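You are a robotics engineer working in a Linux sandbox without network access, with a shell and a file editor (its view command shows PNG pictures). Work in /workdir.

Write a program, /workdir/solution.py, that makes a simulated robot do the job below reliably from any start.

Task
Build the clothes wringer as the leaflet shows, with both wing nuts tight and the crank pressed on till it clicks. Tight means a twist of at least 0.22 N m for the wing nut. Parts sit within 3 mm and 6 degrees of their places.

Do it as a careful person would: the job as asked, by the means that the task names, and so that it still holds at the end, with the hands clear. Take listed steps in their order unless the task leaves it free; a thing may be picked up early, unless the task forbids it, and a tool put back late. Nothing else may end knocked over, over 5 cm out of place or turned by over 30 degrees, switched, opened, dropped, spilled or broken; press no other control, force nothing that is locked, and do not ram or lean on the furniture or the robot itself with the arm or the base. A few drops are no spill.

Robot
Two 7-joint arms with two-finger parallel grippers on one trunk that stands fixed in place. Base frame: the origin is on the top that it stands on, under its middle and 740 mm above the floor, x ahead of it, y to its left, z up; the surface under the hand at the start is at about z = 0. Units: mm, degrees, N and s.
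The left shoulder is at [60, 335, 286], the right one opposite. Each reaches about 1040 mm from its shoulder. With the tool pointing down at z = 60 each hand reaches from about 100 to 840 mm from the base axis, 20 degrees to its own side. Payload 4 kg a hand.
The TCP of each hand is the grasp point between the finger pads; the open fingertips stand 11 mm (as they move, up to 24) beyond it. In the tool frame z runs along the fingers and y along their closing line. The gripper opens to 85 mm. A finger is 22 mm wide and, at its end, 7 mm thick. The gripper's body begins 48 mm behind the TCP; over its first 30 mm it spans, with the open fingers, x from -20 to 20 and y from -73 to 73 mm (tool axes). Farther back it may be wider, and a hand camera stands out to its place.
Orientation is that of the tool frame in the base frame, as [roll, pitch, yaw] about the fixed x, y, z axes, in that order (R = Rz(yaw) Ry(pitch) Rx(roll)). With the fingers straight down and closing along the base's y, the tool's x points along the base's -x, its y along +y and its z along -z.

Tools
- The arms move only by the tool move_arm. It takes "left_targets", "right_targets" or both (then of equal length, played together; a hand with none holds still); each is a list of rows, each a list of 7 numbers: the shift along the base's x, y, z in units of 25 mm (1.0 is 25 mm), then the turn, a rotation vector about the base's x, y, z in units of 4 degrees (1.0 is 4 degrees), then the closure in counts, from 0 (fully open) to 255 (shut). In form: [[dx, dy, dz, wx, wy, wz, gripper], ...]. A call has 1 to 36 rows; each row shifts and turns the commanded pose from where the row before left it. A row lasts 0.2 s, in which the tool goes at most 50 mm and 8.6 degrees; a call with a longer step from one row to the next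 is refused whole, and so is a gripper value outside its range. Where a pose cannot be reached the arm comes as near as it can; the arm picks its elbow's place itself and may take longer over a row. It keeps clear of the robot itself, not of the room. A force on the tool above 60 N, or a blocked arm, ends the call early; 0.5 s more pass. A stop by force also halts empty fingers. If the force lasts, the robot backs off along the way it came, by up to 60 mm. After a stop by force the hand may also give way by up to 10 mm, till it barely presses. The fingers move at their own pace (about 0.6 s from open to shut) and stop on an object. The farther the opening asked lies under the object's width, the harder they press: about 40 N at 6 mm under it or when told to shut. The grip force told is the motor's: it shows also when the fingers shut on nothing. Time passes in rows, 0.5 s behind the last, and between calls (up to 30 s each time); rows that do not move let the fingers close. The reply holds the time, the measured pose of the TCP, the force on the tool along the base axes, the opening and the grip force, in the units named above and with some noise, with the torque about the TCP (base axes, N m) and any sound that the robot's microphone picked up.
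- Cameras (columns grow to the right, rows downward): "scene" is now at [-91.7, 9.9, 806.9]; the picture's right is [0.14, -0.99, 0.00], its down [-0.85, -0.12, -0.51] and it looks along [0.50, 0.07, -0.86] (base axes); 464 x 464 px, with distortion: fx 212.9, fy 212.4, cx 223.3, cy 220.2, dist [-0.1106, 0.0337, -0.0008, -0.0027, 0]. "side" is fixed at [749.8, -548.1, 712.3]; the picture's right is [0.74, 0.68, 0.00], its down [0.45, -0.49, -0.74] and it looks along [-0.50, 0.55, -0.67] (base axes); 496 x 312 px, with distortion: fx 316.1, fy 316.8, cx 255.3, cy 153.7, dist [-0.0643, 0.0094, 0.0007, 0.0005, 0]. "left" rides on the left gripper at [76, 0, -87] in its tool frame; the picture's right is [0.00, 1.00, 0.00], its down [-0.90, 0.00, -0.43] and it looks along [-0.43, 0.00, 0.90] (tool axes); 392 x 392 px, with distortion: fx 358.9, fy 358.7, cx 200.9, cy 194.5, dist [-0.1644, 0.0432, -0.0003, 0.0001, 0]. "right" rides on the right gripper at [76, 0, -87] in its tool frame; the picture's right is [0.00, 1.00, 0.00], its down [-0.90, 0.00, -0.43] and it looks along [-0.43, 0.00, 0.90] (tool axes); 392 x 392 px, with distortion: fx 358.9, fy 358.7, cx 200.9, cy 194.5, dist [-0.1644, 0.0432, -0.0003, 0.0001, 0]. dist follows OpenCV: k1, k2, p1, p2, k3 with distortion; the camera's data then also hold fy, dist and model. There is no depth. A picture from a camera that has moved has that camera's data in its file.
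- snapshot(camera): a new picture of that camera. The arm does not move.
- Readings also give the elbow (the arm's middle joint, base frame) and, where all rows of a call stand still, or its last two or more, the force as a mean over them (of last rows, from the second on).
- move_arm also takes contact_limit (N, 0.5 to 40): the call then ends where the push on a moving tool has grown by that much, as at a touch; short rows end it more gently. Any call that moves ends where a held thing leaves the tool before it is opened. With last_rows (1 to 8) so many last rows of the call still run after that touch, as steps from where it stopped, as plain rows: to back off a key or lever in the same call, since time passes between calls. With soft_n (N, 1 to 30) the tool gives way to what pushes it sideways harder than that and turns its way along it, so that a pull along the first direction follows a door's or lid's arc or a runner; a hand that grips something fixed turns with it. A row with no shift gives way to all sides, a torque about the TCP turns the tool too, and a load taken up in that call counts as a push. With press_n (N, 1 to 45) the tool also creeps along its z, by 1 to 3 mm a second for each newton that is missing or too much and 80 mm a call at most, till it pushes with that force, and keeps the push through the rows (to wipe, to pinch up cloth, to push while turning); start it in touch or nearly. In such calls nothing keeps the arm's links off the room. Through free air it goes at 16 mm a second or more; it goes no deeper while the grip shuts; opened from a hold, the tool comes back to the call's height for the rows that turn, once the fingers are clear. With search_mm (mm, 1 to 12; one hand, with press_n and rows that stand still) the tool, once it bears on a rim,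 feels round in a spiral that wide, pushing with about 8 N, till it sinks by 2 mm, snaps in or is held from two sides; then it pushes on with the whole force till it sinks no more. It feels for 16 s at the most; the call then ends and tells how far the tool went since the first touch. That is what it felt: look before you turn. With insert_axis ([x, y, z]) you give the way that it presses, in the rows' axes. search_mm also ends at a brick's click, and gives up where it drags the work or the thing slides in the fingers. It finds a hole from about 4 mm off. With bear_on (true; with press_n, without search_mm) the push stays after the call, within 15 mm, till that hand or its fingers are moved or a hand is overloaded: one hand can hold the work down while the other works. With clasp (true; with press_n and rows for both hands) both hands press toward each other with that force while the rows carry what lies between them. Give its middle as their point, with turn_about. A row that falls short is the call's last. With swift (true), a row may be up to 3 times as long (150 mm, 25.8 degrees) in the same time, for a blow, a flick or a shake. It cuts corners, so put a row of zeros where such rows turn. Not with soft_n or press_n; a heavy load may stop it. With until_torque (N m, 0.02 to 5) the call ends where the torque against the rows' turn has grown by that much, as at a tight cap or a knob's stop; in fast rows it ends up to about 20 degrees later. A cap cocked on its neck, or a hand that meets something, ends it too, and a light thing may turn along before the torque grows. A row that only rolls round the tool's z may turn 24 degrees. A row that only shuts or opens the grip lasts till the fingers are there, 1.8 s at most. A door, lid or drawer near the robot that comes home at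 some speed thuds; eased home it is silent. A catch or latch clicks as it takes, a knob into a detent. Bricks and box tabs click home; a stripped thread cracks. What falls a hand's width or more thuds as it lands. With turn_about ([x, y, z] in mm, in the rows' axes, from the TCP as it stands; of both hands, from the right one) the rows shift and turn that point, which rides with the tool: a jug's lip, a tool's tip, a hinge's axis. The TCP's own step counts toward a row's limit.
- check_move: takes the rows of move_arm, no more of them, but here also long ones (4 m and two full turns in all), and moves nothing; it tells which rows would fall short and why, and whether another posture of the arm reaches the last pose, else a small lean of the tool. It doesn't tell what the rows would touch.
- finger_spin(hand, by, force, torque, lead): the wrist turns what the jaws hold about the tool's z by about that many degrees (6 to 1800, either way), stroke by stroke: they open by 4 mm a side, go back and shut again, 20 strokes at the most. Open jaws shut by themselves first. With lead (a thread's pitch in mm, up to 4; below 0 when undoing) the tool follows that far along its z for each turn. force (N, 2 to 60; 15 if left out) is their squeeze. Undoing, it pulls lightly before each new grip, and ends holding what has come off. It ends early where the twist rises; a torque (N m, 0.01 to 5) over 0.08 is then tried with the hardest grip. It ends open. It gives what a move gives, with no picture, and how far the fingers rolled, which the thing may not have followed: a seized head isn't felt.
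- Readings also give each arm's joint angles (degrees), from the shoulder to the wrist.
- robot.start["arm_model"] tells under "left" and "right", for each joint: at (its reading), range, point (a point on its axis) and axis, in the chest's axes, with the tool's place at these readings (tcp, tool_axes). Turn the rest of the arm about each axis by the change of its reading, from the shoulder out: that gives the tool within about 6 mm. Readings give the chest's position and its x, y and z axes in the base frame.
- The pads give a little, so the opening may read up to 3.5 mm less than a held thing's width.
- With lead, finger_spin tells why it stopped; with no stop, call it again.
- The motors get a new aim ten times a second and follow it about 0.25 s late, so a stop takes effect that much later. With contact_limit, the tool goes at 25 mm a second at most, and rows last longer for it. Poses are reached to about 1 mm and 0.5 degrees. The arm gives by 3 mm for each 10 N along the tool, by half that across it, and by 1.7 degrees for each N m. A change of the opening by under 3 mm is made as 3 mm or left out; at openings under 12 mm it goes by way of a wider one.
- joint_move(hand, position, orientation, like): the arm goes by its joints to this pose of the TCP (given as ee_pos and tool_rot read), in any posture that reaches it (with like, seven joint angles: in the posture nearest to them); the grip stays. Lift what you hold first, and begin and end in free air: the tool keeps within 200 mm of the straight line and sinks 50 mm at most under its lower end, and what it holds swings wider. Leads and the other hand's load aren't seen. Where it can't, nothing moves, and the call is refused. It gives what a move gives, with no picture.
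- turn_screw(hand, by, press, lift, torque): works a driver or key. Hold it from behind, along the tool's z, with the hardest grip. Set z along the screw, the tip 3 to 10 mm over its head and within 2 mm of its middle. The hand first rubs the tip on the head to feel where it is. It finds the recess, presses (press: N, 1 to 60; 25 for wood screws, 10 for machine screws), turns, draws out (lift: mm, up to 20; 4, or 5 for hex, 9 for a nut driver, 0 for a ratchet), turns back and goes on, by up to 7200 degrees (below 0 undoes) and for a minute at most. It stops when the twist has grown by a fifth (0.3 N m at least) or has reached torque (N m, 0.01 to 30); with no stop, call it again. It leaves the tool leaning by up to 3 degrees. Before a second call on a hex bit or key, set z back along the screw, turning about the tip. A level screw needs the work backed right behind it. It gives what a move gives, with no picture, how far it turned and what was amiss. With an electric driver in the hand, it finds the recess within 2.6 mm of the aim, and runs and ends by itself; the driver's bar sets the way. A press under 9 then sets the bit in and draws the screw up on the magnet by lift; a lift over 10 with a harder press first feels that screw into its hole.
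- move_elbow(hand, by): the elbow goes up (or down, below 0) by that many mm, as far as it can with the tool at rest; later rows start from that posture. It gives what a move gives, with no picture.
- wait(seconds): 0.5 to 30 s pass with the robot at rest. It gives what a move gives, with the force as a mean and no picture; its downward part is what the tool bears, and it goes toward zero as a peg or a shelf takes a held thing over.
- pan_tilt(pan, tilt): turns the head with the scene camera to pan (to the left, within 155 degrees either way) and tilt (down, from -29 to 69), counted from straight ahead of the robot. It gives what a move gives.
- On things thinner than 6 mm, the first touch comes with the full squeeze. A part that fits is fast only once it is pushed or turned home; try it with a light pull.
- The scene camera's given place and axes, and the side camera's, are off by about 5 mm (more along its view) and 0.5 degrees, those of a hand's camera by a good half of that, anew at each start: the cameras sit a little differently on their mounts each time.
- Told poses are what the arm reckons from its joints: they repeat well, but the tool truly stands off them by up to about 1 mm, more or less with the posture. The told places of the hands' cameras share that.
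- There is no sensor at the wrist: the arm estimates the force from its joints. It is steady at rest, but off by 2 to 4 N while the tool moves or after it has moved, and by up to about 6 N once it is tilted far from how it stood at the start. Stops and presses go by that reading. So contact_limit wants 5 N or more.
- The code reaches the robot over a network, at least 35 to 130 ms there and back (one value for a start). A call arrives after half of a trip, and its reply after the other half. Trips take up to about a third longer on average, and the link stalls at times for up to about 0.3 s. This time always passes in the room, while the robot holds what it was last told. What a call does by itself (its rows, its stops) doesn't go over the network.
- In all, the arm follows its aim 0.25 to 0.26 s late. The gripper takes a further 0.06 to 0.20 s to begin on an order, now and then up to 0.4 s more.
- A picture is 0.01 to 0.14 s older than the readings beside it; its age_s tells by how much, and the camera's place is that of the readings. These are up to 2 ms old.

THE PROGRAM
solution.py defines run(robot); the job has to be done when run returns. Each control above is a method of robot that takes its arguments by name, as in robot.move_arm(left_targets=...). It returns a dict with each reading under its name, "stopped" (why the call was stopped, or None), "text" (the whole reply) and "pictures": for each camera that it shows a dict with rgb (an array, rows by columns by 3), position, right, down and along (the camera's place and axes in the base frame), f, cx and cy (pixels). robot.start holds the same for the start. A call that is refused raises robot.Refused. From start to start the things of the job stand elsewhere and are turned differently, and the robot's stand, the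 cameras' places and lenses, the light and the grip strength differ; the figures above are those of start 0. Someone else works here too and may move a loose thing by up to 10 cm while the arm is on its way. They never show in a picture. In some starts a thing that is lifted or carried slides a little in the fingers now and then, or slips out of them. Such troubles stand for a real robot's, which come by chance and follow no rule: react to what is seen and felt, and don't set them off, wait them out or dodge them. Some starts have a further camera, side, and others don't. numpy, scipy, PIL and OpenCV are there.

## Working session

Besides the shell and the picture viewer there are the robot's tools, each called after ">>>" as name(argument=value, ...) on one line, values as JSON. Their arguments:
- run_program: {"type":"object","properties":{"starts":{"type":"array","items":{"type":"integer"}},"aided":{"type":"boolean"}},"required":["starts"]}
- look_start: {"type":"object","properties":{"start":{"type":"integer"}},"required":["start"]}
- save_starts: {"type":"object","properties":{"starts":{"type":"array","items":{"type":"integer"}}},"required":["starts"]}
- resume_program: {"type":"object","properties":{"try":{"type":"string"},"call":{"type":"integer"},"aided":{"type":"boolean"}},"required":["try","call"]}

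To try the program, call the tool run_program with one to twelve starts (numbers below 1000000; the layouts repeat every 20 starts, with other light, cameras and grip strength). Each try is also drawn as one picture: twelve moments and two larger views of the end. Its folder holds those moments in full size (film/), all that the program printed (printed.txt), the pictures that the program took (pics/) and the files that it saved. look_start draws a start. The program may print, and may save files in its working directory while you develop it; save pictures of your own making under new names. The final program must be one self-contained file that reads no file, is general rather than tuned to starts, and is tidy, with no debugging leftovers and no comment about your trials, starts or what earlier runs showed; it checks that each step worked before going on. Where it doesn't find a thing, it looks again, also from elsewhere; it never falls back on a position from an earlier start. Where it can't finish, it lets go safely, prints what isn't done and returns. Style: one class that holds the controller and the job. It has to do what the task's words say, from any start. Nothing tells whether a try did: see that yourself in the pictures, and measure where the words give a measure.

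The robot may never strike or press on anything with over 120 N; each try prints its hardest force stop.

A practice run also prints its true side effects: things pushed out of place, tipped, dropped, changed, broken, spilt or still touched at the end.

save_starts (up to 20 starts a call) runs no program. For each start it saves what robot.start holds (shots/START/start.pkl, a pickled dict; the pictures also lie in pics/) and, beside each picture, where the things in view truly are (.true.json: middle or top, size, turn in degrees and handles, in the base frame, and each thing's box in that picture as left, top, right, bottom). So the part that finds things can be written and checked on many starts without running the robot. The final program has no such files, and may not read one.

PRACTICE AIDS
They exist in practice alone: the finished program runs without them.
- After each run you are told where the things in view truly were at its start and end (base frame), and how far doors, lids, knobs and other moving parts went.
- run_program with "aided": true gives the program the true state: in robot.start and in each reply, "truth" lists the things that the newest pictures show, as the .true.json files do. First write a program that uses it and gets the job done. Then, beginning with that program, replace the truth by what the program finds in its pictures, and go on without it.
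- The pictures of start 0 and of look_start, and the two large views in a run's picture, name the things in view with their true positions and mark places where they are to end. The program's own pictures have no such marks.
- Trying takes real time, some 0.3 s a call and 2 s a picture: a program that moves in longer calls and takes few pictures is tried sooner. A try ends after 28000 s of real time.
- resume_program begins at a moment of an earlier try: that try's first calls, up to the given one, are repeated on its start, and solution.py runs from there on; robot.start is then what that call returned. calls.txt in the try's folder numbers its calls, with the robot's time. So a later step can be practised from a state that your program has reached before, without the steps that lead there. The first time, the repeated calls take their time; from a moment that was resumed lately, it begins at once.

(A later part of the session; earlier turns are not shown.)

```bash
cd /workdir && cat src/1_geo.py src/0_dev.py src/2_parts.py
```

```text
"""Builds the clothes wringer with two arms and their hand cameras."""
from functools import cache
from itertools import product
from types import SimpleNamespace

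import cv2
import numpy as np
from scipy.spatial import ConvexHull
from scipy.spatial.transform import Rotation

X, Y, Z = np.eye(3)


# ---------------------------------------------------------------- poses (4 x 4, mm and degrees)

def shift(x=0.0, y=0.0, z=0.0):
    pose = np.eye(4)
    pose[:3, 3] = x, y, z
    return pose


def turn(axis, angle=1.0):
    pose = np.eye(4)
    pose[:3, :3] = Rotation.from_rotvec(np.multiply(axis, angle), degrees=True).as_matrix()
    return pose


def nudge(six):
    """Pose from a shift and a rotation vector."""
    return shift(*six[:3]) @ turn(six[3:])


def about(pose, six):
    """The pose shifted and turned about its own origin, along the base's axes."""
    return shift(*(pose[:3, 3] + six[:3])) @ turn(six[3:]) @ shift(*-pose[:3, 3]) @ pose


def six_of(pose):
    return np.r_[pose[:3, 3], Rotation.from_matrix(pose[:3, :3]).as_rotvec(degrees=True)]


def inv(pose):
    return np.linalg.inv(pose)


def apply(pose, points):
    return np.asarray(points, float) @ pose[:3, :3].T + pose[:3, 3]


def norm(v):
    return np.linalg.norm(v, axis=-1)


def heading(v):
    return np.degrees(np.arctan2(v[1], v[0]))


def level(pose):
    """The pose with its z axis upright."""
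    return shift(*pose[:3, 3]) @ turn(Z, heading(pose[:3, 0]))


def wrap(angle, period=360.0):
    return (angle + period / 2) % period - period / 2


# ---------------------------------------------------------------- shapes made of convex solids

def box(x, y, z):
    return np.array([(a, b, c) for a in x for b in y for c in z], float)


def lathe(axis, profile, at=(0, 0, 0), sides=24):
    """Round solid about a coordinate axis; the profile lists (place on the axis, radius)."""
    angle = np.arange(sides) * 2 * np.pi / sides
    rings = [np.c_[np.full(sides, s), r * np.cos(angle), r * np.sin(angle)] for s, r in profile]
    return np.roll(np.vstack(rings), axis, axis=1) + at


def slab(axis, span, outline):
    """A convex outline in the other two coordinates, drawn out along a coordinate axis."""
    return np.array([np.insert(np.array(p, float), axis, s) for s in span for p in outline])


def mirrored(solids, *signs):
    return list(solids) + [s * sign for sign in signs for s in solids]


def depth_in(planes, points):
    """How far the points lie inside the deepest solid (negative outside)."""
    return np.max([-(points @ p[:, :3].T + p[:, 3]).max(-1) for p in planes], axis=0)


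def make_shape(solids, spacing=2.5):
    """Bounding planes of the solids and sample points on their edges."""
    planes, samples = [], []
    for corners in solids:
        hull = ConvexHull(corners)
        normal = hull.equations[:, :3]
        planes.append(np.unique(hull.equations.round(5), axis=0))
        for i, neighbours in enumerate(hull.neighbors):
            for k, j in enumerate(neighbours):
                if j > i and normal[i] @ normal[j] < 0.9999:
                    a, b = corners[np.delete(hull.simplices[i], k)]
                    count = max(1, round(norm(b - a) / spacing))
                    for t in (np.arange(count) + 0.5) / count:
                        samples.append(np.r_[a + t * (b - a), (b - a) / norm(b - a), normal[i], normal[j]])
    point, tangent, face_a, face_b = np.split(np.array(samples), 4, axis=1)
    sharp = (face_a * face_b).sum(1) < 0.85
    angle = (np.arange(12) + 0.5)[:, None, None] * np.pi / 6
    ring = point + 0.2 * (np.cos(angle) * face_a + np.sin(angle) * np.cross(tangent, face_a))
    filled = (depth_in(planes, ring) > 0).sum(0)
    keep = (filled < 12) & ~(sharp & (filled == 6))
    return SimpleNamespace(planes=planes, point=point[keep], tangent=tangent[keep], face_a=face_a[keep],
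                           face_b=face_b[keep], sharp=sharp[keep], corners=np.vstack(solids))
import pickle as _pk, time as _t, os as _os
np.set_printoptions(precision=2, suppress=True, linewidth=200)
def log(*a):
    with open('log.txt', 'a') as f: f.write(' '.join(' '.join(map(str,a)).split()).replace('[ ','[')+'\n')
class Spy:
    """numbers the calls, logs them and keeps the truth"""
    def __init__(s, r, n=0):
        s.r = r; s.start = r.start; s.Refused = r.Refused; s.n = n; s.truth = r.start.get('truth'); s.t0=_t.time(); s.quiet=False
    def __getattr__(s, name):
        def f(**k):
            s.n += 1
            o = getattr(s.r, name)(**k)
            if name == 'snapshot':
                s.truth = o.get('truth'); s.pic = o['pictures'][k['camera']]
                log(f'#{s.n} snap', k['camera'])
            elif name == 'check_move': log(f'#{s.n} check', o['text'])
            else:
                h = k.get('hand') or ('left' if 'left_targets' in k else 'right')
                opt = {a: b for a, b in k.items() if 'targets' not in a and a != 'hand'}
                extra = [l for l in o['text'].split('\n') if l and not l.startswith(('time','left_','right_','chest','head','left joints','right joints','stopped')) and name!='move_elbow']
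                log(f"#{s.n} t{o['time']:.0f}/{_t.time()-s.t0:.0f} {name if name!='move_arm' else len(k[h+'_targets'])} {h[0]}", opt or '', np.array(o[h+'_ee_pos']), np.array(o[h+'_tool_rot']), 'F', np.array(o.get(h+'_mean force', o[h+'_contact_force'])), 'T', np.array(o[h+'_torque']), 'o', o[h+'_opening'], o[h+'_grip_force'], 'j', np.round(o[h+'_joint angles']).astype(int)[2:], (o['stopped'] or '')[:110], extra or '')
            return o
        return f
def overlay(view, items, tag, others=(), scale=2):
    im = cv2.resize(view.rgb.clip(0, 255).astype(np.uint8), None, fx=scale, fy=scale, interpolation=cv2.INTER_CUBIC)
    for i, (shape, pose) in enumerate(items):
        for q in seen_edges(view, shape, pose, items[:i] + items[i+1:] + list(others))[1]:
            cv2.circle(im, tuple(int(round(x)) for x in (q + 0.5) * scale - 0.5), 1, (0, 255, 255) if i else (255, 0, 255), -1)
    cv2.imwrite(tag + '.jpg', im[::-1, ::-1, ::-1])
    _pk.dump(dict(rgb=view.rgb.astype(np.uint8), tool=view.tool, camera=view.camera, focal=view.focal, centre=view.centre, dist=view.dist, poses=[p for _, p in items],
                  opening=_W.reading('opening'), table=_W.table[_W.hand], truth=_W.robot.truth, frame=_W.frames.get(_W.hand), nbuilt=len(_W.built), hand=_W.hand), open(tag + '.pkl', 'wb'))
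def keep(w, tag):
    d = {k: v for k, v in vars(w).items() if k not in ('robot', 'state', 'todo', 'built', 'loose', 'fixtures')}
    d['done'] = len(w.built); d['leaflet'] = [p for _, p in w.fixtures[len(ROBOT):]]
    d['loose'] = [(t.name, t.pose, [r is t.rest for r in t.part.rests].index(True), t.middle) for t in w.loose]
    _pk.dump(d, open(f'state_{w.robot.n}.pkl', 'wb')); log('==== KEEP', tag, w.robot.n)
def restore(w, path):
    d = _pk.load(open(path, 'rb')); n = d.pop('done')
    w.todo = STEPS[n:]; w.built = [(s.part, s.seat) for s in STEPS[:n]]; w.fixtures = ROBOT + [(LEAFLET, p) for p in d.pop('leaflet')]
    w.loose = [SimpleNamespace(name=a, part=PARTS[a], pose=p, rest=PARTS[a].rests[r], middle=m) for a, p, r, m in d.pop('loose')]
    vars(w).update(d); w.robot.n = int(path.split('_')[-1][:-4])
def truly(w, name, pose):
    ts = [t for t in (w.robot.truth or []) if t['name'].replace('wringer ', '') in ([name] if name else PARTS) and (name or 'frame' not in t['name'])]
    if not ts: return ''
    t = min(ts, key=lambda t: norm((true_pose(t) - pose)[:3, 3]))
    return f"TRUE {t['centre']} y{t['yaw']} t{t['tilt']} d{pose[:3, :3].T @ (true_pose(t) - pose)[:3, 3]}"
def dev_run(robot):
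    global _W
    import traceback
    robot = Spy(robot)
    if RESUME:
        w = _W = Wringer.__new__(Wringer); w.robot = robot; restore(w, RESUME)
        w.state = robot.r.wait(seconds=0.5); robot.n += 1
    else: w = _W = Wringer(robot)
    try: w.build()
    except Exception: log(traceback.format_exc()); print(traceback.format_exc())
    log('END', w.state['time'])
def true_pose(t):
    n = t['name']; P = shift(*t['centre']) @ turn(Z, t['yaw'])
    if n == 'wringer frame': return P @ shift(z=-101)
    if n == 'drip pan': return P @ shift(z=-11)
    if 'block' in n: return P
    if n == 'crank roller': return P @ turn(Z, 90) @ shift(x=-18)
    if n == 'top roller': return P @ turn(Z, 90)
    if n == 'leaf spring': return P @ shift(z=-9)
    if n == 'top bar': return P @ shift(z=-8)
    if n == 'wing nut': return P @ turn(X, t['tilt']) @ shift(z=-11.5)
    if n == 'wringer crank': return P @ turn(Z, -90) @ turn(X, 90) @ shift(-35, 0, 24)
    return P


# ---------------------------------------------------------------- the wringer's parts and the hand

HALF_TURN = turn(Z, 180)
DOWN = np.diag([-1.0, 1.0, -1.0, 1.0])
SIDE = {"left": 1, "right": -1}
UPRIGHT, STUD_Y, FRAME_TOP, STUD_TOP = 95.0, 18.0, 165.8, 202.0
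OUTLINE_POINTS = 233


def frame_solids():
    cheek = slab(0, (88.4, 101.6), [(6.85, 11.5), (37.3, 11.5), (27.9, FRAME_TOP), (9.45, FRAME_TOP), (6.85, 160.8)])
    sill = box((88.4, 101.6), (-6.85, 6.85), (11.5, 44))
    stud = lathe(2, [(FRAME_TOP, 3.8), (STUD_TOP, 3.8)], (UPRIGHT, STUD_Y, 0))
    return [box((-122, 122), (-55, 55), (2, 11.5))] + mirrored([cheek, cheek * [1, -1, 1], sill, stud], [-1, -1, 1])


def pan_solids():
    walls = [box((-75, 75), (27.4, 29.1), (0, 22)), box((73.3, 75), (-29.1, 29.1), (0, 22))]
    return [box((-72.6, 72.6), (-26.7, 26.7), (0, 1.8))] + mirrored(walls, [-1, -1, 1])


def block_solids(half):
    flange = box((8.15, 12.6), (-12.8, 12.8), (-half, half))
    return [box((-8.15, 8.15), (-6, 6), (-half, half))] + mirrored([flange], [-1, 1, 1])


ROLLER = [lathe(0, [(-79.7, 18.5), (-78.2, 20), (78.2, 20), (79.7, 18.5)], sides=32)]


def shaft(end):
    return lathe(0, [(-110, 5), (end, 5)])


def spring_solids():
    def leaf(a, b, half):
        return slab(1, (-half, half), [a, b, (b[0], b[1] + 3.5), (a[0], a[1] + 3.5)])
    arm = [leaf((18, 13.6), (50.5, 8.4), 13), leaf((50.5, 8.4), (84.8, 0.5), 13), leaf((84.8, 0), (106, 0), 5.6)]
    return [leaf((-18, 13.6), (18, 13.6), 13)] + mirrored(arm, [-1, 1, 1])


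def bar_solids():
    hole_rim = lathe(2, [(15, 4.65), (16.3, 4.65)], (UPRIGHT, STUD_Y, 0), 16)
    return [box((-110, 110), (-29, 29), (0, 16))] + mirrored([hole_rim], [-1, -1, 1])


def nut_solids():
    wing = slab(1, (-1.8, 1.8), [(7.2, 2.6), (11.5, 2.6), (19.5, 12.2), (19.9, 21.1), (12.9, 22.7), (7.2, 12)])
    bore_rim = lathe(2, [(11, 4.3), (12.3, 4.3)], sides=12)
    return [lathe(2, [(0, 9), (12, 9)]), bore_rim] + mirrored([wing], [-1, 1, 1])


def crank_solids():
    handle = lathe(0, [(24.5, 6.8), (32.4, 10.1), (63, 12.3), (69.5, 7.75)], (0, 0, -47.3))
    return [lathe(0, [(0, 11.7), (24.5, 11.7)]), box((16.4, 24.5), (-6.5, 6.5), (-53.7, -9)), handle]


def tip_reach(opening):
    """How far the fingertips stand beyond the TCP."""
    return np.sqrt(57.15 ** 2 - (opening / 2 - 5.2) ** 2) - 32.4


def pad_solids(opening):
    tip = tip_reach(opening)
    outline = [(-10.9, tip - 37.3), (10.9, tip - 37.3), (10.9, tip - 3.3), (8.1, tip), (-8.1, tip), (-10.9, tip - 3.3)]
    return mirrored([slab(1, (opening / 2, opening / 2 + 6.6), outline)], [1, -1, 1])


def finger_solids(opening):
    tip, inner = tip_reach(opening), opening / 2
    links = np.vstack([box((-13.5, 13.5), (inner, inner + 14), [tip - 37]),
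                       box((-20, 20), (inner, max(inner + 31, 62)), [-48])])
    return mirrored([box((-11, 11), (inner, inner + 7.5), (tip - 37, tip)), links], [1, -1, 1])


@cache
def hand_shape(opening):
    return make_shape(finger_solids(opening) + [
        box((-20, 20), (-73, 73), (-78, -48)), lathe(2, [(-90, 38), (-170, 46), (-350, 50)], sides=12),
        box((-53, -30), (-25, 25), (-118, -78)), box((66, 102), (-25, 25), (-115, -80)),
        box((0, 84), (-45, 45), (-160, -110))], 6)


@cache
def finger_shape(opening):
    """The fingers with a margin, as they hide things from the hand's camera."""
    return make_shape([solid + np.sign(solid - solid.mean(0)) * [1, 0.5, 1] for solid in finger_solids(opening)], 50)


def gap(a, pose_a, b, pose_b):
    """About how far apart two shapes are, up to 30; negative where they overlap."""
    between = inv(pose_a) @ pose_b
    nearest = 30.0
    for shape, points in ((a, apply(between, b.point)), (b, apply(inv(between), a.point))):
        points = points[np.all((points > shape.corners.min(0) - 30) & (points < shape.corners.max(0) + 30), axis=1)]
        if len(points):
            nearest = min(nearest, -depth_in(shape.planes, points).max())
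    return nearest


def make_rest(shape, body, up):
    """A way to lie on a level top, with points on and around the body that are weighted for matching its outline."""
    pose = np.eye(4)
    pose[:3, :3] = Rotation.align_vectors([Z], [up])[0].as_matrix()
    pose[2, 3] = -apply(pose, shape.corners)[:, 2].min()
    corners = apply(pose, np.vstack(body))
    low, high = corners.min(0), corners.max(0)
    margin = 4 + 0.04 * norm(high - low)
    lattice = np.arange(OUTLINE_POINTS)[:, None] * [1, 144, 0] / OUTLINE_POINTS % 1
    spots = (low - margin + lattice * (high - low + 2 * margin)) * [1, 1, 0]
    columns = spots[:, None] + np.arange(high[2], 0, -1.0)[:, None] * Z
    filled = depth_in(shape.planes[:len(body)], apply(inv(pose), columns)) > -0.3
    points, on = columns[np.arange(OUTLINE_POINTS), filled.argmax(1)], filled.any(1)
    points[~on, 2] = np.median(points[on, 2])
    return SimpleNamespace(pose=pose, points=points, on=on, radius=norm((high - low)[:2]) / 2,
                           middle=points[on].mean(0))


def make_part(body, colours, ups=(Z,), trim=(), spacing=2.5):
    """A shape with the tints of its body (see tint) and the directions that can point up when it lies loose."""
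    part = make_shape([*body, *trim], spacing)
    part.colours = np.array(colours)
    part.rests = [make_rest(part, body, up) for up in ups]
    return part


WOOD = np.array([(0.0, 0.0, 0.1), (0.05, -0.08, -0.4)])
PAPER = [(-0.14, 0.2, 0.25), (-0.14, 0.2, -0.2)]
GREEN = [(-0.42, 0.12, -0.25)]
BRASS = [(0.08, -0.47, -0.1), (0.0, -0.35, 0.45), (-0.17, -0.12, 0.75), (-0.21, 0.22, 0.8)]
PARTS = {
    "frame": make_part(frame_solids(), GREEN),
    "drip pan": make_part(pan_solids(), [(-0.18, 0.25, 0.0), (-0.18, 0.27, 0.55)]),
    "bearing block": make_part(block_solids(11), BRASS, (Z, X, Y), spacing=1.5),
    "crank roller": make_part(ROLLER, [(-0.14, 0.13, 0.5)], trim=[shaft(146), lathe(0, [(122.3, 9), (126.3, 9)])]),
    "top roller": make_part(ROLLER, [(0.42, 0.07, -0.3)], trim=[shaft(110)]),
    "pressure block": make_part(block_solids(14), [(0.11, 0.07, -0.6), (0.05, 0.15, -0.25)], (Z, X, Y), spacing=1.5),
    "leaf spring": make_part(spring_solids(), [(-0.25, 0.38, -0.45)]),
    "top bar": make_part(bar_solids(), [(0.16, -0.13, -0.05), (0.1, 0.03, 0.25)]),
    "wing nut": make_part(nut_solids(), BRASS, (Z, Y), spacing=1.5),
    "crank": make_part(crank_solids()[:2], GREEN, [(0.09, side, 0.055) for side in (1, -1)], crank_solids()[2:], 1.5),
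}
FRAME = PARTS["frame"]
STUD = make_shape([lathe(2, [(0, 3.8), (20, 3.8)])], 1.0)
SPIGOT = make_shape([lathe(0, [(122.3, 9), (126.3, 9)]), lathe(0, [(126.3, 5), (146, 5)])], 1.0)
LEAFLET = make_shape([slab(1, (-215, 215), [(-5, 0), (192, 0), (134, 268)])], 10)
ROBOT = [(make_shape([box((-30, 45), (-30, 30), (0, 800))], 10), shift()),
         *[(make_shape([lathe(2, [(0, 48), (300, 48)], sides=12)], 10), shift(60, y)) for y in (335, -335)],
         (make_shape([box((-300, 900), (-900, 900), (-100, 0))], 200), shift())]


# ---------------------------------------------------------------- the steps of the leaflet

def make_holds(width, yaws, depth, offsets=(0,), leans=(10, 20, 0, -10, -20), squeeze=8, lying=shift()):
    """Tool poses in a part's own frame, with the fingertips at a depth and at an offset toward the camera.
    A positive lean makes the camera look more steeply down. The first offset and lean are the best."""
    return [SimpleNamespace(
        tool=lying @ turn(Z, yaw) @ shift(-offset, 0, depth) @ DOWN @ turn(Y, lean) @ shift(z=-tip_reach(width)),
        width=width, squeeze=squeeze, cost=abs(offset - offsets[0]) / 150 + abs(lean - leans[0]) / 100)
        for yaw, offset, lean in product(yaws, offsets, leans)]


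def make_step(name, seat, holds, catch, turns=(shift(), HALF_TURN), lifts=(0,), axis=Z, guide=None,
              ways=(shift(),), play=(1.5, 1.5, 1.5, 1, 1, 1)):
    """A part and its seat in the frame. It goes in along the axis with one of the turns, and the fit gets close at
    the distance catch. lifts are heights from which it may slide home by itself; guide is a (shape, place in the
    frame) to aim by. Once in, it is looked for at each of the ways from its seat, give or take the play."""
    return SimpleNamespace(name=name, part=PARTS[name], seat=seat, holds=holds, catch=catch, turns=turns,
                           lifts=lifts, axis=axis, guide=guide, ways=ways, play=play)


ENDS, SIDES = (0, 180), (90, 270)
AXLE = shift(z=72.4)
NUT_SEAT, NUT_THREAD, PITCH = 182.0, 8.0, 1.25
ROLLER_HOLDS = make_holds(40, ENDS, -9, (20, 12, 4, -4, -12, -20, -28))
NUT_HOLDS = make_holds(40, SIDES, 5, leans=(0, 10, -10, 20, -20))
HUB_HOLD = make_holds(24, [180], -3, [-5], [-34])[0]
CRANK_HOLDS = [hold for side in (90, -90)
               for hold in make_holds(24, [180], -3, [-5], (-34, -30, -38), lying=turn(X, side))]
TIPPING_HOLDS = {"wing nut": [hold for sign in (1, -1)
                              for hold in make_holds(40, SIDES, 16, [2.5 * sign], [60 * sign, 75 * sign, 90 * sign])],
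                 "bearing block": make_holds(26, ENDS + SIDES, 0, leans=(45, -45)),
                 "pressure block": make_holds(26, ENDS + SIDES, 0, leans=(45, -45))}
STEPS = [
    make_step("drip pan", shift(z=15), make_holds(58, ENDS, 10, range(12, -33, -4), squeeze=3), 7),
    *[make_step("bearing block", shift(x, 0, 56), make_holds(26, SIDES, 2, (0, 4, -4)), 121, lifts=range(24, 90, 4))
      for x in (UPRIGHT, -UPRIGHT)],
    make_step("crank roller", AXLE, ROLLER_HOLDS, 17, [shift()]),
    make_step("top roller", shift(z=112.3), ROLLER_HOLDS, 59),
    *[make_step("pressure block", shift(x, 0, 131.5), make_holds(26, SIDES, 5, (0, 4, -4)), 49)
      for x in (UPRIGHT, -UPRIGHT)],
    make_step("leaf spring", shift(z=145.5), make_holds(26, ENDS, 5, (10, 0, -10)), 21),
    make_step("top bar", shift(z=166), make_holds(58, ENDS, 5, (15, 5), (20, 10, 0, -10)), 36),
    *[make_step("wing nut", shift(*stud, NUT_SEAT + NUT_THREAD), NUT_HOLDS, 12, [turn(Z, a) for a in range(0, 360, 20)],
                guide=(STUD, shift(*stud, NUT_SEAT)), play=(0.5, 0.5, 2, 0.3, 0.3, 8),
                ways=[shift(z=z) @ turn(Z, a) for z in (-1, -6) for a in range(0, 180, 20)])
      for stud in ((UPRIGHT, STUD_Y), (-UPRIGHT, -STUD_Y))],
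    make_step("crank", AXLE @ shift(126.3), CRANK_HOLDS, 20,
              [turn(X, side + roll) for roll in (0, 15, -15, 30, -30) for side in (90, -90)], axis=X,
              guide=(SPIGOT, AXLE), play=(1.5, 1.5, 0.3, 6, 6, 0.5), ways=[turn(X, a) for a in range(-120, 121, 10)]),
]
POKES = [(0, 0), (1, 0), (-1, 0), (0, 1), (0, -1), (2, 0), (-2, 0), (1.2, 1.2), (-1.2, -1.2), (1.2, -1.2),
         (-1.2, 1.2), (0, 2), (0, -2)]


# ---------------------------------------------------------------- the arms' reach

def lean_of(pose):
    """Rotation vector that leans a tool from pointing straight down to this pose."""
    axis = np.cross(-Z, pose[:3, 2])
    return axis / max(norm(axis), 1e-9) * np.degrees(np.arctan2(norm(axis), -pose[2, 2]))


def yaw_of(pose):
    return heading((turn(-lean_of(pose)) @ pose @ DOWN)[:3, 0])


def tool_at(point, yaw, lean=(0, 0, 0)):
    return shift(*point) @ turn(lean) @ turn(Z, yaw) @ DOWN


def overhead(point, yaw):
    """The tool pose at which the hand's camera is at the point and looks straight down."""
    return tool_at(point, yaw) @ turn(Y, 25) @ shift(-76, 0, 87)


def wrist_from_shoulder(hand, pose):
    return apply(pose, [0, 0, -310]) - [60, 332 * SIDE[hand], 286]


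def easy_yaw(hand, pose):
    """The yaw at which the last joint is near the middle of its range."""
    return heading(wrist_from_shoulder(hand, pose)) + 175 * SIDE[hand]


def strain(hand, pose):
    """How awkward a pose is for the arm: about 1 where a joint reaches its end."""
    wrist = wrist_from_shoulder(hand, pose)
    span = norm(wrist)
    if not 250 < span < 705:
        return 10.0
    out = np.r_[wrist[:2], 0] / norm(wrist[:2])
    pitch = np.arcsin(wrist[2] / span) - np.arccos((span ** 2 + 314 ** 2 - 421 ** 2) / (2 * span * 314))
    bend = np.degrees(np.arccos((np.cos(pitch) * out + np.sin(pitch) * Z) @ pose[:3, 2]))
    roll = abs(wrap(yaw_of(pose) - easy_yaw(hand, pose)))
    return (roll / 200) ** 6 + (bend / 115) ** 16 + (235 / span) ** 10 + (span / 720) ** 12
```

```bash
cd /workdir && cat src/3_vis.py
```

```text
# ---------------------------------------------------------------- pictures and fitting shapes to them

def camera_of(picture):
    camera = np.eye(4)
    camera[:3] = np.c_[picture["right"], picture["down"], picture["along"], picture["position"]]
    return camera


def make_view(picture, tool, mount, opening, table):
    """A hand camera's picture, with the poses of the tool and the camera; table is the table's tint."""
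    rgb = picture["rgb"].astype(np.float32)
    tone = cv2.GaussianBlur(rgb / 255, (0, 0), 0.7)
    view = SimpleNamespace(
        rgb=rgb, tool=tool, camera=tool @ mount, blockers=[(finger_shape(round(opening)), tool)],
        tint=tint(255 * tone) - table, fingers=np.zeros(rgb.shape[:2], np.float32),
        slopes=[cv2.Scharr(tone, cv2.CV_32F, *order, scale=1 / 32) for order in ((1, 0), (0, 1))],
        level=cv2.GaussianBlur(norm(tone), (0, 0), 3) + 0.25 * np.median(norm(tone)),
        focal=np.array([picture["f"], picture.get("fy", picture["f"])]),
        centre=np.array([picture["cx"], picture["cy"]]), dist=np.array(picture.get("dist", np.zeros(5)), float))
    for solid in finger_solids(opening):
        pixels = project(view, apply(tool, solid[:, None] * 0.5 + solid * 0.5).reshape(-1, 3))
        cv2.fillConvexPoly(view.fingers, cv2.convexHull(pixels.astype(np.int32)), 1.0)
    return view


def project(view, points, camera=None):
    """Pixels of base-frame points; points outside the field of view land far outside the picture."""
    local = apply(inv(view.camera if camera is None else camera), points)
    flat = local[..., :2] / np.maximum(local[..., 2:], 1.0)
    x, y = flat[..., 0], flat[..., 1]
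    k1, k2, p1, p2, k3 = view.dist
    r2 = np.minimum(x * x + y * y, 1.2)
    bent = flat * (1 + r2 * (k1 + r2 * (k2 + r2 * k3)))[..., None]
    bent += np.stack([2 * p1 * x * y + p2 * (r2 + 2 * x * x), p1 * (r2 + 2 * y * y) + 2 * p2 * x * y], -1)
    return np.clip(bent * view.focal + view.centre, -3000, 3000)


def at_height(view, pixels, z):
    """Where the rays of these pixels meet the level z."""
    matrix = np.array([[view.focal[0], 0, view.centre[0]], [0, view.focal[1], view.centre[1]], [0, 0, 1]])
    flat = cv2.undistortPoints(np.array(pixels, float).reshape(-1, 1, 2), matrix, view.dist)[:, 0]
    rays = np.c_[flat, np.ones(len(flat))] @ view.camera[:3, :3].T
    return view.camera[:3, 3] + rays * (z - view.camera[2, 3]) / np.minimum(rays[:, 2:], -0.05)


def in_picture(view, pixels, margin=3):
    return np.all((pixels > margin) & (pixels < np.array(view.rgb.shape[1::-1]) - 1 - margin), axis=-1)


def sample(image, pixels):
    pixels = pixels.astype(np.float32)
    return cv2.remap(image, pixels[..., 0], pixels[..., 1], cv2.INTER_LINEAR, borderMode=cv2.BORDER_REPLICATE)


def hidden(shape, pose, points, eye):
    """Which of the base-frame points the shape hides from the eye."""
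    back = inv(pose)
    points, eye = apply(back, points), apply(back, eye)
    result = np.zeros(len(points), bool)
    for planes in shape.planes:
        near = points @ planes[:, :3].T + planes[:, 3] + 0.15
        rise = planes[:, :3] @ eye + planes[:, 3] + 0.15 - near
        cross = -near / np.where(np.abs(rise) < 1e-9, 1e-9, rise)
        result |= np.where(rise < 0, cross, 0).max(1).clip(0) < np.where(rise >= 0, cross, 1).min(1).clip(None, 1)
    return result


def in_sight(view, points, others):
    """Which of the points are in the picture and hidden neither by the fingers nor by the other things."""
    seen = in_picture(view, project(view, points))
    for shape, pose in [*view.blockers, *others]:
        seen[seen] = ~hidden(shape, pose, points[seen], view.camera[:3, 3])
    return seen


def seen_edges(view, shape, pose, others=()):
    """Edge points of the shape that the view shows: own-frame points, their pixels and normals in the picture."""
    sight = apply(inv(pose), view.camera[:3, 3]) - shape.point
    front_a, front_b = (sight * shape.face_a).sum(1) > 0, (sight * shape.face_b).sum(1) > 0
    index = np.flatnonzero((front_a != front_b) | (front_a & shape.sharp))
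    index = index[in_sight(view, apply(pose, shape.point[index]), [(shape, pose), *others])]
    points = shape.point[index]
    pixels = project(view, apply(pose, points))
    along = project(view, apply(pose, points + shape.tangent[index])) - pixels
    keep = norm(along) > 0.25 * view.focal[0] / norm(sight[index])
    return points[keep], pixels[keep], (along[:, ::-1] * [1, -1] / norm(along)[:, None].clip(1e-6))[keep]


def edge_strength(view, pixels, normals):
    """Colour change across the given normals, less the change along the edge."""
    right, down = (sample(slope, pixels) for slope in view.slopes)
    nx, ny = normals[..., :1], normals[..., 1:]
    return (norm(right * nx + down * ny) - 0.7 * norm(down * nx - right * ny)).clip(0)


def nearest_edges(view, pixels, normals, reach):
    """Distance along each normal to the picture's best edge within reach, and a weight for it."""
    steps = np.arange(-reach - 1, reach + 1.01, 0.5)
    strength = edge_strength(view, pixels[:, None] + steps[:, None] * normals[:, None], normals[:, None])
    strength /= sample(view.level, pixels[:, None])
    before, middle, after = strength[:, :-2], strength[:, 1:-1], strength[:, 2:]
    merit = np.where((middle >= before) & (middle > after), middle / (middle + 0.02), 0)
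    best = (merit * np.exp(-0.5 * (steps[1:-1] / (0.8 * reach)) ** 2)).argmax(1)
    before, middle, after, merit = (a[np.arange(len(best)), best] for a in (before, middle, after, merit))
    fraction = 0.5 * (before - after) / np.minimum(before - 2 * middle + after, -1e-6)
    return steps[1:-1][best] + 0.5 * fraction.clip(-1, 1), merit ** 2


def fit(scene, slack, start=None, reaches=(8, 6, 4, 3, 2, 2)):
    """Finds the numbers for which scene(numbers), a list of (view, camera pose, shape, pose, other things),
    lies on the pictures' edges. slack is how far each number may be from zero."""
    slack = np.array(slack, float)
    numbers = np.zeros(len(slack)) if start is None else np.array(start, float)
    for reach in reaches:
        marks = []
        for view, camera, shape, pose, others in scene(numbers):
            view.camera = camera
            points, pixels, normals = seen_edges(view, shape, pose, others)
            offset, weight = nearest_edges(view, pixels, normals, reach) if len(points) else (np.zeros(0),) * 2
            marks.append((points, pixels + offset[:, None] * normals, normals, weight))

        def misses(values):
            return np.concatenate([((project(view, apply(pose, points), camera) - found) * normals).sum(1)
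                                   for (view, camera, _, pose, _), (points, found, normals, _)
                                   in zip(scene(values), marks)])

        weight = np.concatenate([mark[3] for mark in marks])
        miss = misses(numbers)
        slope = np.stack([(misses(numbers + 0.01 * unit) - miss) / 0.01 for unit in np.eye(len(slack))], 1)
        step = np.zeros(len(slack))
        for _ in range(5):
            trust = 0.25 * weight / (1 + ((miss + slope @ step) / (0.3 * reach)) ** 2)
            step = -np.linalg.solve(slope.T @ (slope * trust[:, None]) + np.diag(slack ** -2.0),
                                    slope.T @ (miss * trust) + numbers / slack ** 2)
        numbers = numbers + step
    return numbers


def agreement(view, shape, pose, others=()):
    """Share of the shape's visible edge points that lie on an edge of the picture."""
    _, pixels, normals = seen_edges(view, shape, pose, others)
    if len(pixels) < 8:
        return 0.0
    offset, weight = nearest_edges(view, pixels, normals, 2)
    return float(np.mean((np.abs(offset) < 1.2) & (weight > 0.15)))


def tint(rgb):
    """Logarithms of red over green, of blue over green and of green."""
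    red, green, blue = np.moveaxis(np.log(rgb + 4), -1, 0)
    return np.stack([red - green, blue - green, green], -1)


def likeness(view, colours):
    """For each pixel, how surely it has one of these tints, which are counted from the table's."""
    def near(anchors):
        return np.max([np.exp(-0.5 * (((view.tint - a) / (0.06, 0.08, 0.35)) ** 2).sum(-1)) for a in anchors], axis=0)
    wanted = near(colours)
    return (wanted / (wanted + near(WOOD) + 0.03)).astype(np.float32)


def outline_match(view, like, rest, points):
    """How well the likeness fills the outline and stays out of its surroundings; points are rows of rest.points."""
    pixels = project(view, points)
    seen = in_picture(view, pixels) & (sample(view.fingers, pixels) < 0.5)
    value = sample(like, pixels) * seen
    on, off = rest.on, ~rest.on
    return (value[:, on].sum(1) / np.maximum(seen[:, on].sum(1), 0.8 * on.sum())
            - 0.7 * value[:, off].sum(1) / np.maximum(seen[:, off].sum(1), 1))


def refine(views, shape, pose, slack, others=(), reaches=(8, 6, 4, 3, 2, 2)):
    """The pose near the given one that fits the pictures best."""
    return about(pose, fit(lambda n: [(v, v.camera, shape, about(pose, n), others) for v in views], slack, reaches=reaches))


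def guesses(view, like, rest, pixel):
    """The poses near a pixel at which the outline matches best: for each fitting turn one, or a row of three."""
    centre = at_height(view, [pixel], rest.middle[2] + 3)[0]
    steps = np.linspace(-1, 1, 5 if rest.radius < 60 else 9) * (2 + 0.15 * rest.radius)
    shifts = np.array([centre + (a, b, 0) for a in steps for b in steps])
    yaws = np.linspace(0, 360, int(24 + 0.4 * rest.radius) // 2 * 2, endpoint=False)
    turned = [turn(Z, yaw) @ shift(*-rest.middle) for yaw in yaws]
    points = np.array([apply(t, rest.points) for t in turned])[:, None] + shifts[:, None]
    match = outline_match(view, like, rest, points.reshape(-1, OUTLINE_POINTS, 3)).reshape(len(yaws), -1)
    best = match.max(1)
    peaks = np.flatnonzero((best >= np.roll(best, 1)) & (best > np.roll(best, -1)))
    return [(best[i], shift(*shifts[match[i].argmax()]) @ turned[i] @ rest.pose @ shift(along), rest)
            for i in peaks[np.argsort(-best[peaks])][:5] for along in ((0,) if rest.radius < 60 else (0, -8, 8))]


def search(view, name, others):
    """Sightings of a part that lies loose and wholly in view; others are the things that are known to be there."""
    part = PARTS[name]
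    like = likeness(view, part.colours) * (view.fingers < 0.5)
    size = 0.55 * part.rests[0].radius * view.focal[0] / view.camera[2, 3]
    mass = cv2.GaussianBlur(cv2.resize(like, None, fx=0.5, fy=0.5, interpolation=cv2.INTER_AREA), (0, 0), size / 2)
    rows, columns = np.nonzero((mass == cv2.dilate(mass, np.ones((9, 9)))) & (mass > 0.05))
    pixels = 2 * np.c_[columns, rows][np.argsort(-mass[rows, columns])] + 0.5
    sightings = []
    for pixel in pixels[in_sight(view, at_height(view, pixels, 20), others)][:10] if len(pixels) else ():
        options = [guess for rest in part.rests for guess in guesses(view, like, rest, pixel)]
        for match, pose, rest in options:
            if match > max(0.25, *(0.6 * option[0] for option in options)):
                pose = refine([view], part, pose, [4, 4, 1, 0.3, 0.3, 8], reaches=(6, 4, 3, 2, 2))
                points = apply(pose @ inv(rest.pose), rest.points)
                score = agreement(view, part, pose, others) + 0.6 * outline_match(view, like, rest, points[None])[0]
                if in_sight(view, points[rest.on], others).mean() > 0.85:
                    sightings.append(SimpleNamespace(
                        name=name, part=part, pose=pose, rest=rest, middle=points[rest.on].mean(0),
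                        score=score + 0.1 * (len(part.rests) > 1 and pose[2, 2] > 0.9)))
    return sorted(sightings, key=lambda sighting: -sighting.score)


def find_leaflet(views):
    """The leaflet's stand as a list of one obstacle: a wide pale face whose foot is turned to the robot."""
    grid = np.stack(np.meshgrid(np.arange(100, 700, 4.0), np.arange(-700, 700, 4.0), 0, indexing="ij"), -1)[:, :, 0]
    pale = np.full(grid.shape[:2], np.nan, np.float32)
    for view in views:
        pixels = project(view, grid)
        seen = in_picture(view, pixels) & (sample(view.fingers, pixels) < 0.5)
        pale[seen] = np.fmax(pale, sample(likeness(view, PAPER), pixels))[seen]
    band = cv2.blur(np.nan_to_num(pale, nan=0.4), (105, 5))
    rise = band[5:] - 0.7 * band[:-5]
    row, column = np.unravel_index(rise.argmax(), rise.shape)
    return [(LEAFLET, shift(*grid[row + 2, column]))] if rise.max() > 0.5 else []


def in_hand(view, part, held):
    """The part's pose in the tool's frame, near the given one: it can slide and turn between the pads."""
    def moved(six):
        return shift(z=12) @ nudge(six) @ shift(z=-12) @ held
    return moved(fit(lambda six: [(view, view.camera, part, view.tool @ moved(six), ())], [3, 0.4, 2, 0.5, 3, 0.7],
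                     reaches=(14, 10, 8, 6, 4, 3, 2, 2)))


def colour_share(view, part, pose, others):
    """How much of the part's top, as far as it would show at this pose, has the part's colour."""
    rest = max(part.rests, key=lambda rest: rest.pose[2, :3] @ pose[2, :3])
    points = apply(pose @ inv(rest.pose), rest.points[rest.on])
    points = points[in_sight(view, points, others)]
    return sample(likeness(view, part.colours), project(view, points[None])).mean() if len(points) else 0.0
```

```bash
cd /workdir && sed -n 1,300p src/4_ctl.py
```

```text
# ---------------------------------------------------------------- the controller and the job

TRAVEL, SURE, FINE = 290.0, 1.0, (5, 4, 3, 2, 2)
SURVEY = [("left", 400), ("left", 200), ("right", -400), ("right", -200), ("right", 0)]


def require(condition, trouble):
    if not condition:
        raise RuntimeError(trouble)


class Wringer:
    """One hand works at a time, by its own camera, while the other waits at the side."""

    def __init__(self, robot):
        self.robot = robot
        self.state = robot.start
        self.hand = "right"
        self.aim = self.tool()
        self.closure = 0
        self.told = {hand: inv(self.tool(hand)) @ camera_of(robot.start["pictures"][hand]) for hand in SIDE}
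        self.mount = dict(self.told)
        self.table = {}
        self.frames = {}
        self.fixtures = list(ROBOT)
        self.todo = list(STEPS)
        self.built, self.loose, self.shunned = [], [], []
        self.load = None

    # ------------------------------------------------------------ moving

    def reading(self, name):
        return self.state[f"{self.hand}_{name}"]

    def tool(self, hand=None):
        hand = hand or self.hand
        pose = shift(*self.state[hand + "_ee_pos"])
        pose[:3, :3] = Rotation.from_euler("xyz", self.state[hand + "_tool_rot"], degrees=True).as_matrix()
        return pose

    def follow(self, poses, **options):
        """Runs the tool through the poses; False where something stopped it."""
        for begin in range(0, len(poses), 36):
            way = [self.aim] + poses[begin:begin + 36]
            rows = [[*((b - a)[:3, 3] / 25), *(six_of(b @ inv(a))[3:] / 4), self.closure] for a, b in zip(way, way[1:])]
            self.state = self.robot.move_arm(**{self.hand + "_targets": np.array(rows).tolist()}, **options)
            miss = six_of(inv(way[-1]) @ self.tool())
            tracking = not self.state["stopped"] and norm(miss) < 2
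            self.aim = way[-1] @ nudge(miss * (0.3 if tracking else 1))
            require(not self.load or self.gripping(), "it slipped out of the fingers")
            if self.state["stopped"]:
                return False
        return True

    def route(self, goal, step):
        """Poses on the straight way, turning the way round that the last joint allows."""
        hand, start = self.hand, self.aim
        guess = easy_yaw(hand, start) - SIDE[hand] * self.reading("joint angles")[6]
        first = guess + wrap(yaw_of(start) - guess)
        last = easy_yaw(hand, goal) + wrap(yaw_of(goal) - easy_yaw(hand, goal))
        if norm(six_of(inv(start) @ goal)[3:]) < 45 and norm((goal - start)[:2, 3]) < 100:
            last = first + wrap(last - first)
        a, b = np.r_[start[:3, 3], first, lean_of(start)], np.r_[goal[:3, 3], last, lean_of(goal)]
        count = int(np.ceil(max(norm((b - a)[:3]) / step, (abs(last - first) + norm((b - a)[4:])) / 8, 1)))
        return [tool_at(v[:3], v[3], v[4:]) for v in np.linspace(a, b, count + 1)[1:]]

    def move(self, goal, step=25.0, **options):
        return self.follow(self.route(goal, step) + [goal], **options)

    def rise(self, z=TRAVEL, step=25.0):
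        if self.aim[2, 3] < z - 3:
            self.move(shift(z=z - self.aim[2, 3]) @ self.aim, step)

    def travel(self, goal):
        """Up, across above everything, and down to the goal."""
        above = shift(z=max(TRAVEL - goal[2, 3], 0)) @ goal
        for _ in range(3):
            self.rise(above[2, 3])
            self.move(above, 35)
            self.state = self.robot.move_elbow(hand=self.hand, by=300)
            self.aim = self.tool()
            if norm(six_of(inv(above) @ self.aim)) < 5:
                self.move(goal)
                break
        require(norm(six_of(inv(goal) @ self.aim)) < 5, "the arm did not get there")

    def grip(self, opening):
        self.closure = int(np.clip(round(255 * (1 - opening / 85)), 0, 255))
        self.follow([self.aim] * 3)

    def gripping(self):
        return self.reading("grip_force") > 8

    def park(self):
        self.travel(tool_at([300, 520 * SIDE[self.hand], 360], 90 * SIDE[self.hand]))

    def use(self, hand):
        if hand != self.hand:
            self.park()
            self.hand, self.closure = hand, 0
            self.aim = self.tool()

    # ------------------------------------------------------------ looking

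    def look(self):
        picture = self.robot.snapshot(camera=self.hand)["pictures"][self.hand]
        table = self.table.setdefault(self.hand, tint(np.median(picture["rgb"], axis=(0, 1))))
        tool = camera_of(picture) @ inv(self.told[self.hand])
        return make_view(picture, tool, self.mount[self.hand], self.reading("opening"), table)

    def vantages(self, point, height):
        """Tool poses for looking straight down on a point, the easiest first."""
        poses = [overhead([*point[:2], height + extra], yaw) for extra in (0, 80, 160) for yaw in range(0, 360, 45)]
        return sorted(poses, key=lambda pose: strain(self.hand, pose) + pose[2, 3] / 200
                      + 3 * (self.room(pose, 85) < 20))

    def survey(self, x, y):
        """Pictures of the whole table from above, by hand."""
        views = {hand: [] for hand in SIDE}
        for hand, side in sorted(SURVEY, key=lambda spot: spot[0] != self.hand):
            self.use(hand)
            self.travel(overhead([x, side + y * SIDE[hand], 440], 90 * SIDE[hand]))
            views[hand].append(self.look())
        return views

    def calibrate(self, frame):
        """Finds the camera's true place on the hand, and the frame's pose as this hand sees it, from three sides."""
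        views = []
        for yaw in 90 * SIDE[self.hand] * np.array([1, 2, 3]):
            self.travel(tool_at([*(frame[:2, 3] - 45 * turn(Z, yaw)[:2, 0]), 300], yaw))
            views.append(self.look())
        pads = make_shape(pad_solids(85.2))
        bare = [SimpleNamespace(**{**vars(view), "blockers": []}) for view in views]

        def unpack(numbers):
            return self.told[self.hand] @ nudge(numbers[3:]), about(frame, [*numbers[:2], 0, 0, 0, numbers[2]])

        def scene(numbers):
            mount, pose = unpack(numbers)
            return ([(view, view.tool @ mount, FRAME, pose, self.assembly(pose)[1:]) for view in views]
                    + [(view, view.tool @ mount, pads, view.tool, ()) for view in bare])

        found = fit(scene, [6, 6, 3, 2, 2.5, 3.5, 0.2, 0.2, 0.2], reaches=(20, 16, 12, 8, 6, 4, 3, 2, 2))
        log('calibrate', found, [round(agreement(v, s, p, o), 2) for v, _, s, p, o in scene(found)], six_of(unpack(found)[1]))  #DEV
        require(min(agreement(view, FRAME, pose, others) for view, _, _, pose, others in scene(found)[:3]) > 0.35,
                "the frame is not where it seemed to be")
        self.mount[self.hand], self.frames[self.hand] = unpack(found)

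    def find_frame(self, views):
        """Finds the frame unless it still stands where it was, with the same end marked as the crank's."""
        old = self.frames.get("left")
        if len(self.frames) == 2 and max(agreement(v, FRAME, old, self.assembly(old)[1:]) for v in views) > 0.5:
            return
        sightings = [sighting for view in views for sighting in search(view, "frame", self.fixtures)]
        require(sightings, "the frame is not to be seen")
        frame = shift(*max(sightings, key=lambda s: s.score).pose[:2, 3])
        frame = frame @ turn(Z, heading(max(sightings, key=lambda s: s.score).pose[:3, 0]))
        if old is not None and frame[:3, 0] @ old[:3, 0] < 0:
            frame = frame @ HALF_TURN
        for hand in sorted(SIDE, key=lambda hand: hand != self.hand):
            self.use(hand)
            self.calibrate(frame)

    def look_round(self, attempt):
        """Finds the frame and all the parts that are still to be fitted; each attempt looks from other places."""
        views = self.survey(*[(330, 0), (250, 60), (410, -60), (330, 120)][attempt % 4])
        everything = views["left"] + views["right"]
        self.fixtures = ROBOT + (find_leaflet(everything) or self.fixtures[len(ROBOT):])
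        self.find_frame(everything)
        for hand in SIDE:
            for view in views[hand]:
                view.camera = view.tool @ self.mount[hand]
        wanted = [step.name for step in self.todo]
        sightings = [sighting for name in set(wanted) for view in everything
                     for sighting in search(view, name, self.assembly() + self.fixtures) if sighting.score > SURE]
        self.loose = []
        for new in sorted(sightings, key=lambda sighting: -sighting.score):
            if new.name in wanted and all(norm(new.middle - old.middle) > 18
                                          and gap(new.part, new.pose, old.part, old.pose) > -4 for old in self.loose):
                wanted.remove(new.name)
                self.loose.append(new)
                log('found', new.name, new.pose[:3, 3], round(heading(new.pose[:3, 0])), new.pose[2, :3], round(new.score, 2))  #DEV
        log('missing', wanted)  #DEV
        for v in everything: overlay(v, [(t.part, t.pose) for t in self.loose], f'o{self.robot.n:03d}_survey{[id(e) for e in everything].index(id(v))}')  #DEV

    def inspect(self, thing):
        """Renews the pose of a loose part from a near picture."""
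        self.use("left" if thing.middle[1] > 0 else "right")
        for pose in self.vantages(thing.middle, 190 + 1.4 * thing.rest.radius)[:2]:
            self.travel(pose)
            view = self.look()
            sightings = [sighting for sighting in search(view, thing.name, self.assembly() + self.fixtures)
                         if sighting.score > SURE - 0.1 and norm(sighting.middle - thing.middle) < 25]
            log('inspect', thing.name, [(round(s.score, 2), s.pose[:3, 3], round(heading(s.pose[:3, 0])), s.pose[2, :3]) for s in sightings[:3]])  #DEV
            overlay(view, [(s.part, s.pose) for s in sightings[:1]], f'o{self.robot.n:03d}_inspect')  #DEV
            if sightings:
                return vars(thing).update(vars(sightings[0]))
        raise RuntimeError("it is no longer where it was")

    def assembly(self, frame=None):
        frame = self.frames[self.hand] if frame is None else frame
        return [(FRAME, frame)] + [(part, frame @ place) for part, place in self.built]

    # ------------------------------------------------------------ choosing a hand and a hold

    def room(self, tool, opening, skip=None):
        """How far the hand would be from the things around it."""
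        things = self.assembly() + self.fixtures + [(t.part, t.pose) for t in self.loose if t is not skip]
        return min(gap(hand_shape(round(opening)), tool, *thing) for thing in things)

    def plan(self, things, holds, places, lifts=(0,)):
        """The easiest way to take one of the things to one of the places, which are given in the frame."""
        @cache
        def taking(i, h):
            return 3 * np.exp(-self.room(things[i].pose @ holds[h].tool, holds[h].width + 11, things[i]) / 2)

        @cache
        def putting(p, h):
            for lift in lifts:
                room = self.room(self.frames[self.hand] @ shift(z=lift) @ places[p] @ holds[h].tool,
                                 holds[h].width + 3, things[0])
                if room > 3:
                    break
            return 3 * np.exp(-room / 2) + (lift - lifts[0]) / 60, lift

        options = []
        for hand, (h, hold) in product(SIDE, enumerate(holds)):
            takes = [thing.pose @ hold.tool for thing in things]
            takes = [strain(hand, take) + 0.5 * sum(norm(six_of(inv(take) @ failed)) < 12 for failed in self.shunned)
                     for take in takes]
            puts = [self.frames[hand] @ place @ hold.tool for place in places]
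            puts = [strain(hand, put) + 0.6 * (1 + put[2, 2]) for put in puts]
            options += [(hold.cost + a + b + 0.05 * (hand != self.hand), hand, h, i, p)
                        for (i, a), (p, b) in product(enumerate(takes), enumerate(puts))]
        best = SimpleNamespace(cost=4.5, hand=None)
        for cost, hand, h, i, p in sorted(options):
            if cost < best.cost and cost + taking(i, h) < best.cost and cost + taking(i, h) + putting(p, h)[0] < best.cost:
                best = SimpleNamespace(cost=cost + taking(i, h) + putting(p, h)[0], hand=hand, hold=holds[h],
                                       thing=things[i], place=places[p], lift=putting(p, h)[1])
                best.dev = (cost, taking(i, h), putting(p, h), six_of(holds[h].tool @ DOWN), yaw_of(things[i].pose @ holds[h].tool), yaw_of(self.frames[hand] @ places[p] @ holds[h].tool))  #DEV
        log('plan', things[0].name, round(best.cost, 2), best.hand, getattr(best, 'dev', None))  #DEV
        return best

    def choose_crank_end(self):
        """Turns the frame's coordinates so that x points to the end at which the crank is easier to press on."""
        step, costs = STEPS[-1], []
        cranks = [thing for thing in self.loose if thing.name == step.name]
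        require(cranks, "the crank is not to be seen")
        for end in (shift(), HALF_TURN):
            costs.append(self.plan(cranks, step.holds, [end @ step.seat @ t for t in step.turns]).cost)
        if costs[1] < costs[0]:
            self.frames = {hand: frame @ HALF_TURN for hand, frame in self.frames.items()}

    # ------------------------------------------------------------ taking and putting

    def take(self, plan):
        """Grips the part as planned, and notes how it sits in the hand before it is lifted."""
        require(plan.hand, "no hand can get at it")
        self.use(plan.hand)
        thing, hold = plan.thing, plan.hold
        part, pose, views = thing.part, thing.pose, []
        self.shunned.append(pose @ hold.tool)
        others = self.assembly() + [(t.part, t.pose) for t in self.loose if t is not thing]
        for go, height, opening in ((self.travel, 55 + 0.6 * thing.rest.radius, hold.width + 11), (self.move, 26, None)):
            go(shift(z=height) @ pose @ hold.tool)
            views.append(self.look())
            pose = refine(views, part, pose, [3, 3, 1, 0.3, 0.3, 4], others)
            log('near', pose[:3, 3] - thing.pose[:3, 3], pose[:3, 3], six_of(pose @ inv(thing.pose))[3:], round(agreement(views[-1], part, pose, others), 2), round(colour_share(views[-1], part, pose, others), 2), truly(self, thing.name, pose))  #DEV
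            overlay(views[-1], [(part, pose)], f'o{self.robot.n:03d}_near')  #DEV
            require(agreement(views[-1], part, pose, others) > 0.3, "it is no longer where it was")
            if opening:
                self.grip(opening)
        self.move(pose @ hold.tool, 2.5, contact_limit=8)
        require(norm((self.tool() - pose @ hold.tool)[:3, 3]) < 4, "the fingers met something")
        self.grip(hold.width - hold.squeeze)
        require(self.gripping() and abs(self.reading("opening") - hold.width) < 4, "the fingers missed it")
        view = self.look()
        pose = refine([view], part, pose, [2, 2, 0.05, 0.1, 0.1, 3], others, (10, 8, 6, 4, 3, 2, 2))
        held = inv(view.tool) @ pose
        self.load = SimpleNamespace(part=part, hold=hold, held=held, seen=in_hand(view, part, held), origin=pose)
        log('held', six_of(held @ hold.tool), 'seen', six_of(self.load.seen @ hold.tool), round(agreement(view, part, pose, others), 2), round(agreement(view, part, view.tool @ self.load.seen), 2), truly(self, thing.name, pose))  #DEV
        overlay(view, [(part, pose)], f'o{self.robot.n:03d}_held')  #DEV
        self.loose = [t for t in self.loose if t is not thing]
        self.rise(self.aim[2, 3] + 30, 6)

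    def watch_load(self):
        """A picture, after which the held part's pose takes in any sliding."""
        load, view = self.load, self.look()
        seen = in_hand(view, load.part, load.seen)
        slid = norm(apply(seen, load.part.corners) - apply(load.seen, load.part.corners)).mean()
        log('watch', six_of(seen @ inv(load.seen)), round(slid, 2), round(agreement(view, load.part, view.tool @ seen), 2), truly(self, None, view.tool @ load.held))  #DEV
        if slid > 1.5:
            load.held, load.seen = seen @ inv(load.seen) @ load.held, seen
        view.blockers.append((load.part, view.tool @ load.held))
        return view

    def let_go(self):
        """Opens the fingers a little, rises clear and opens them fully."""
```

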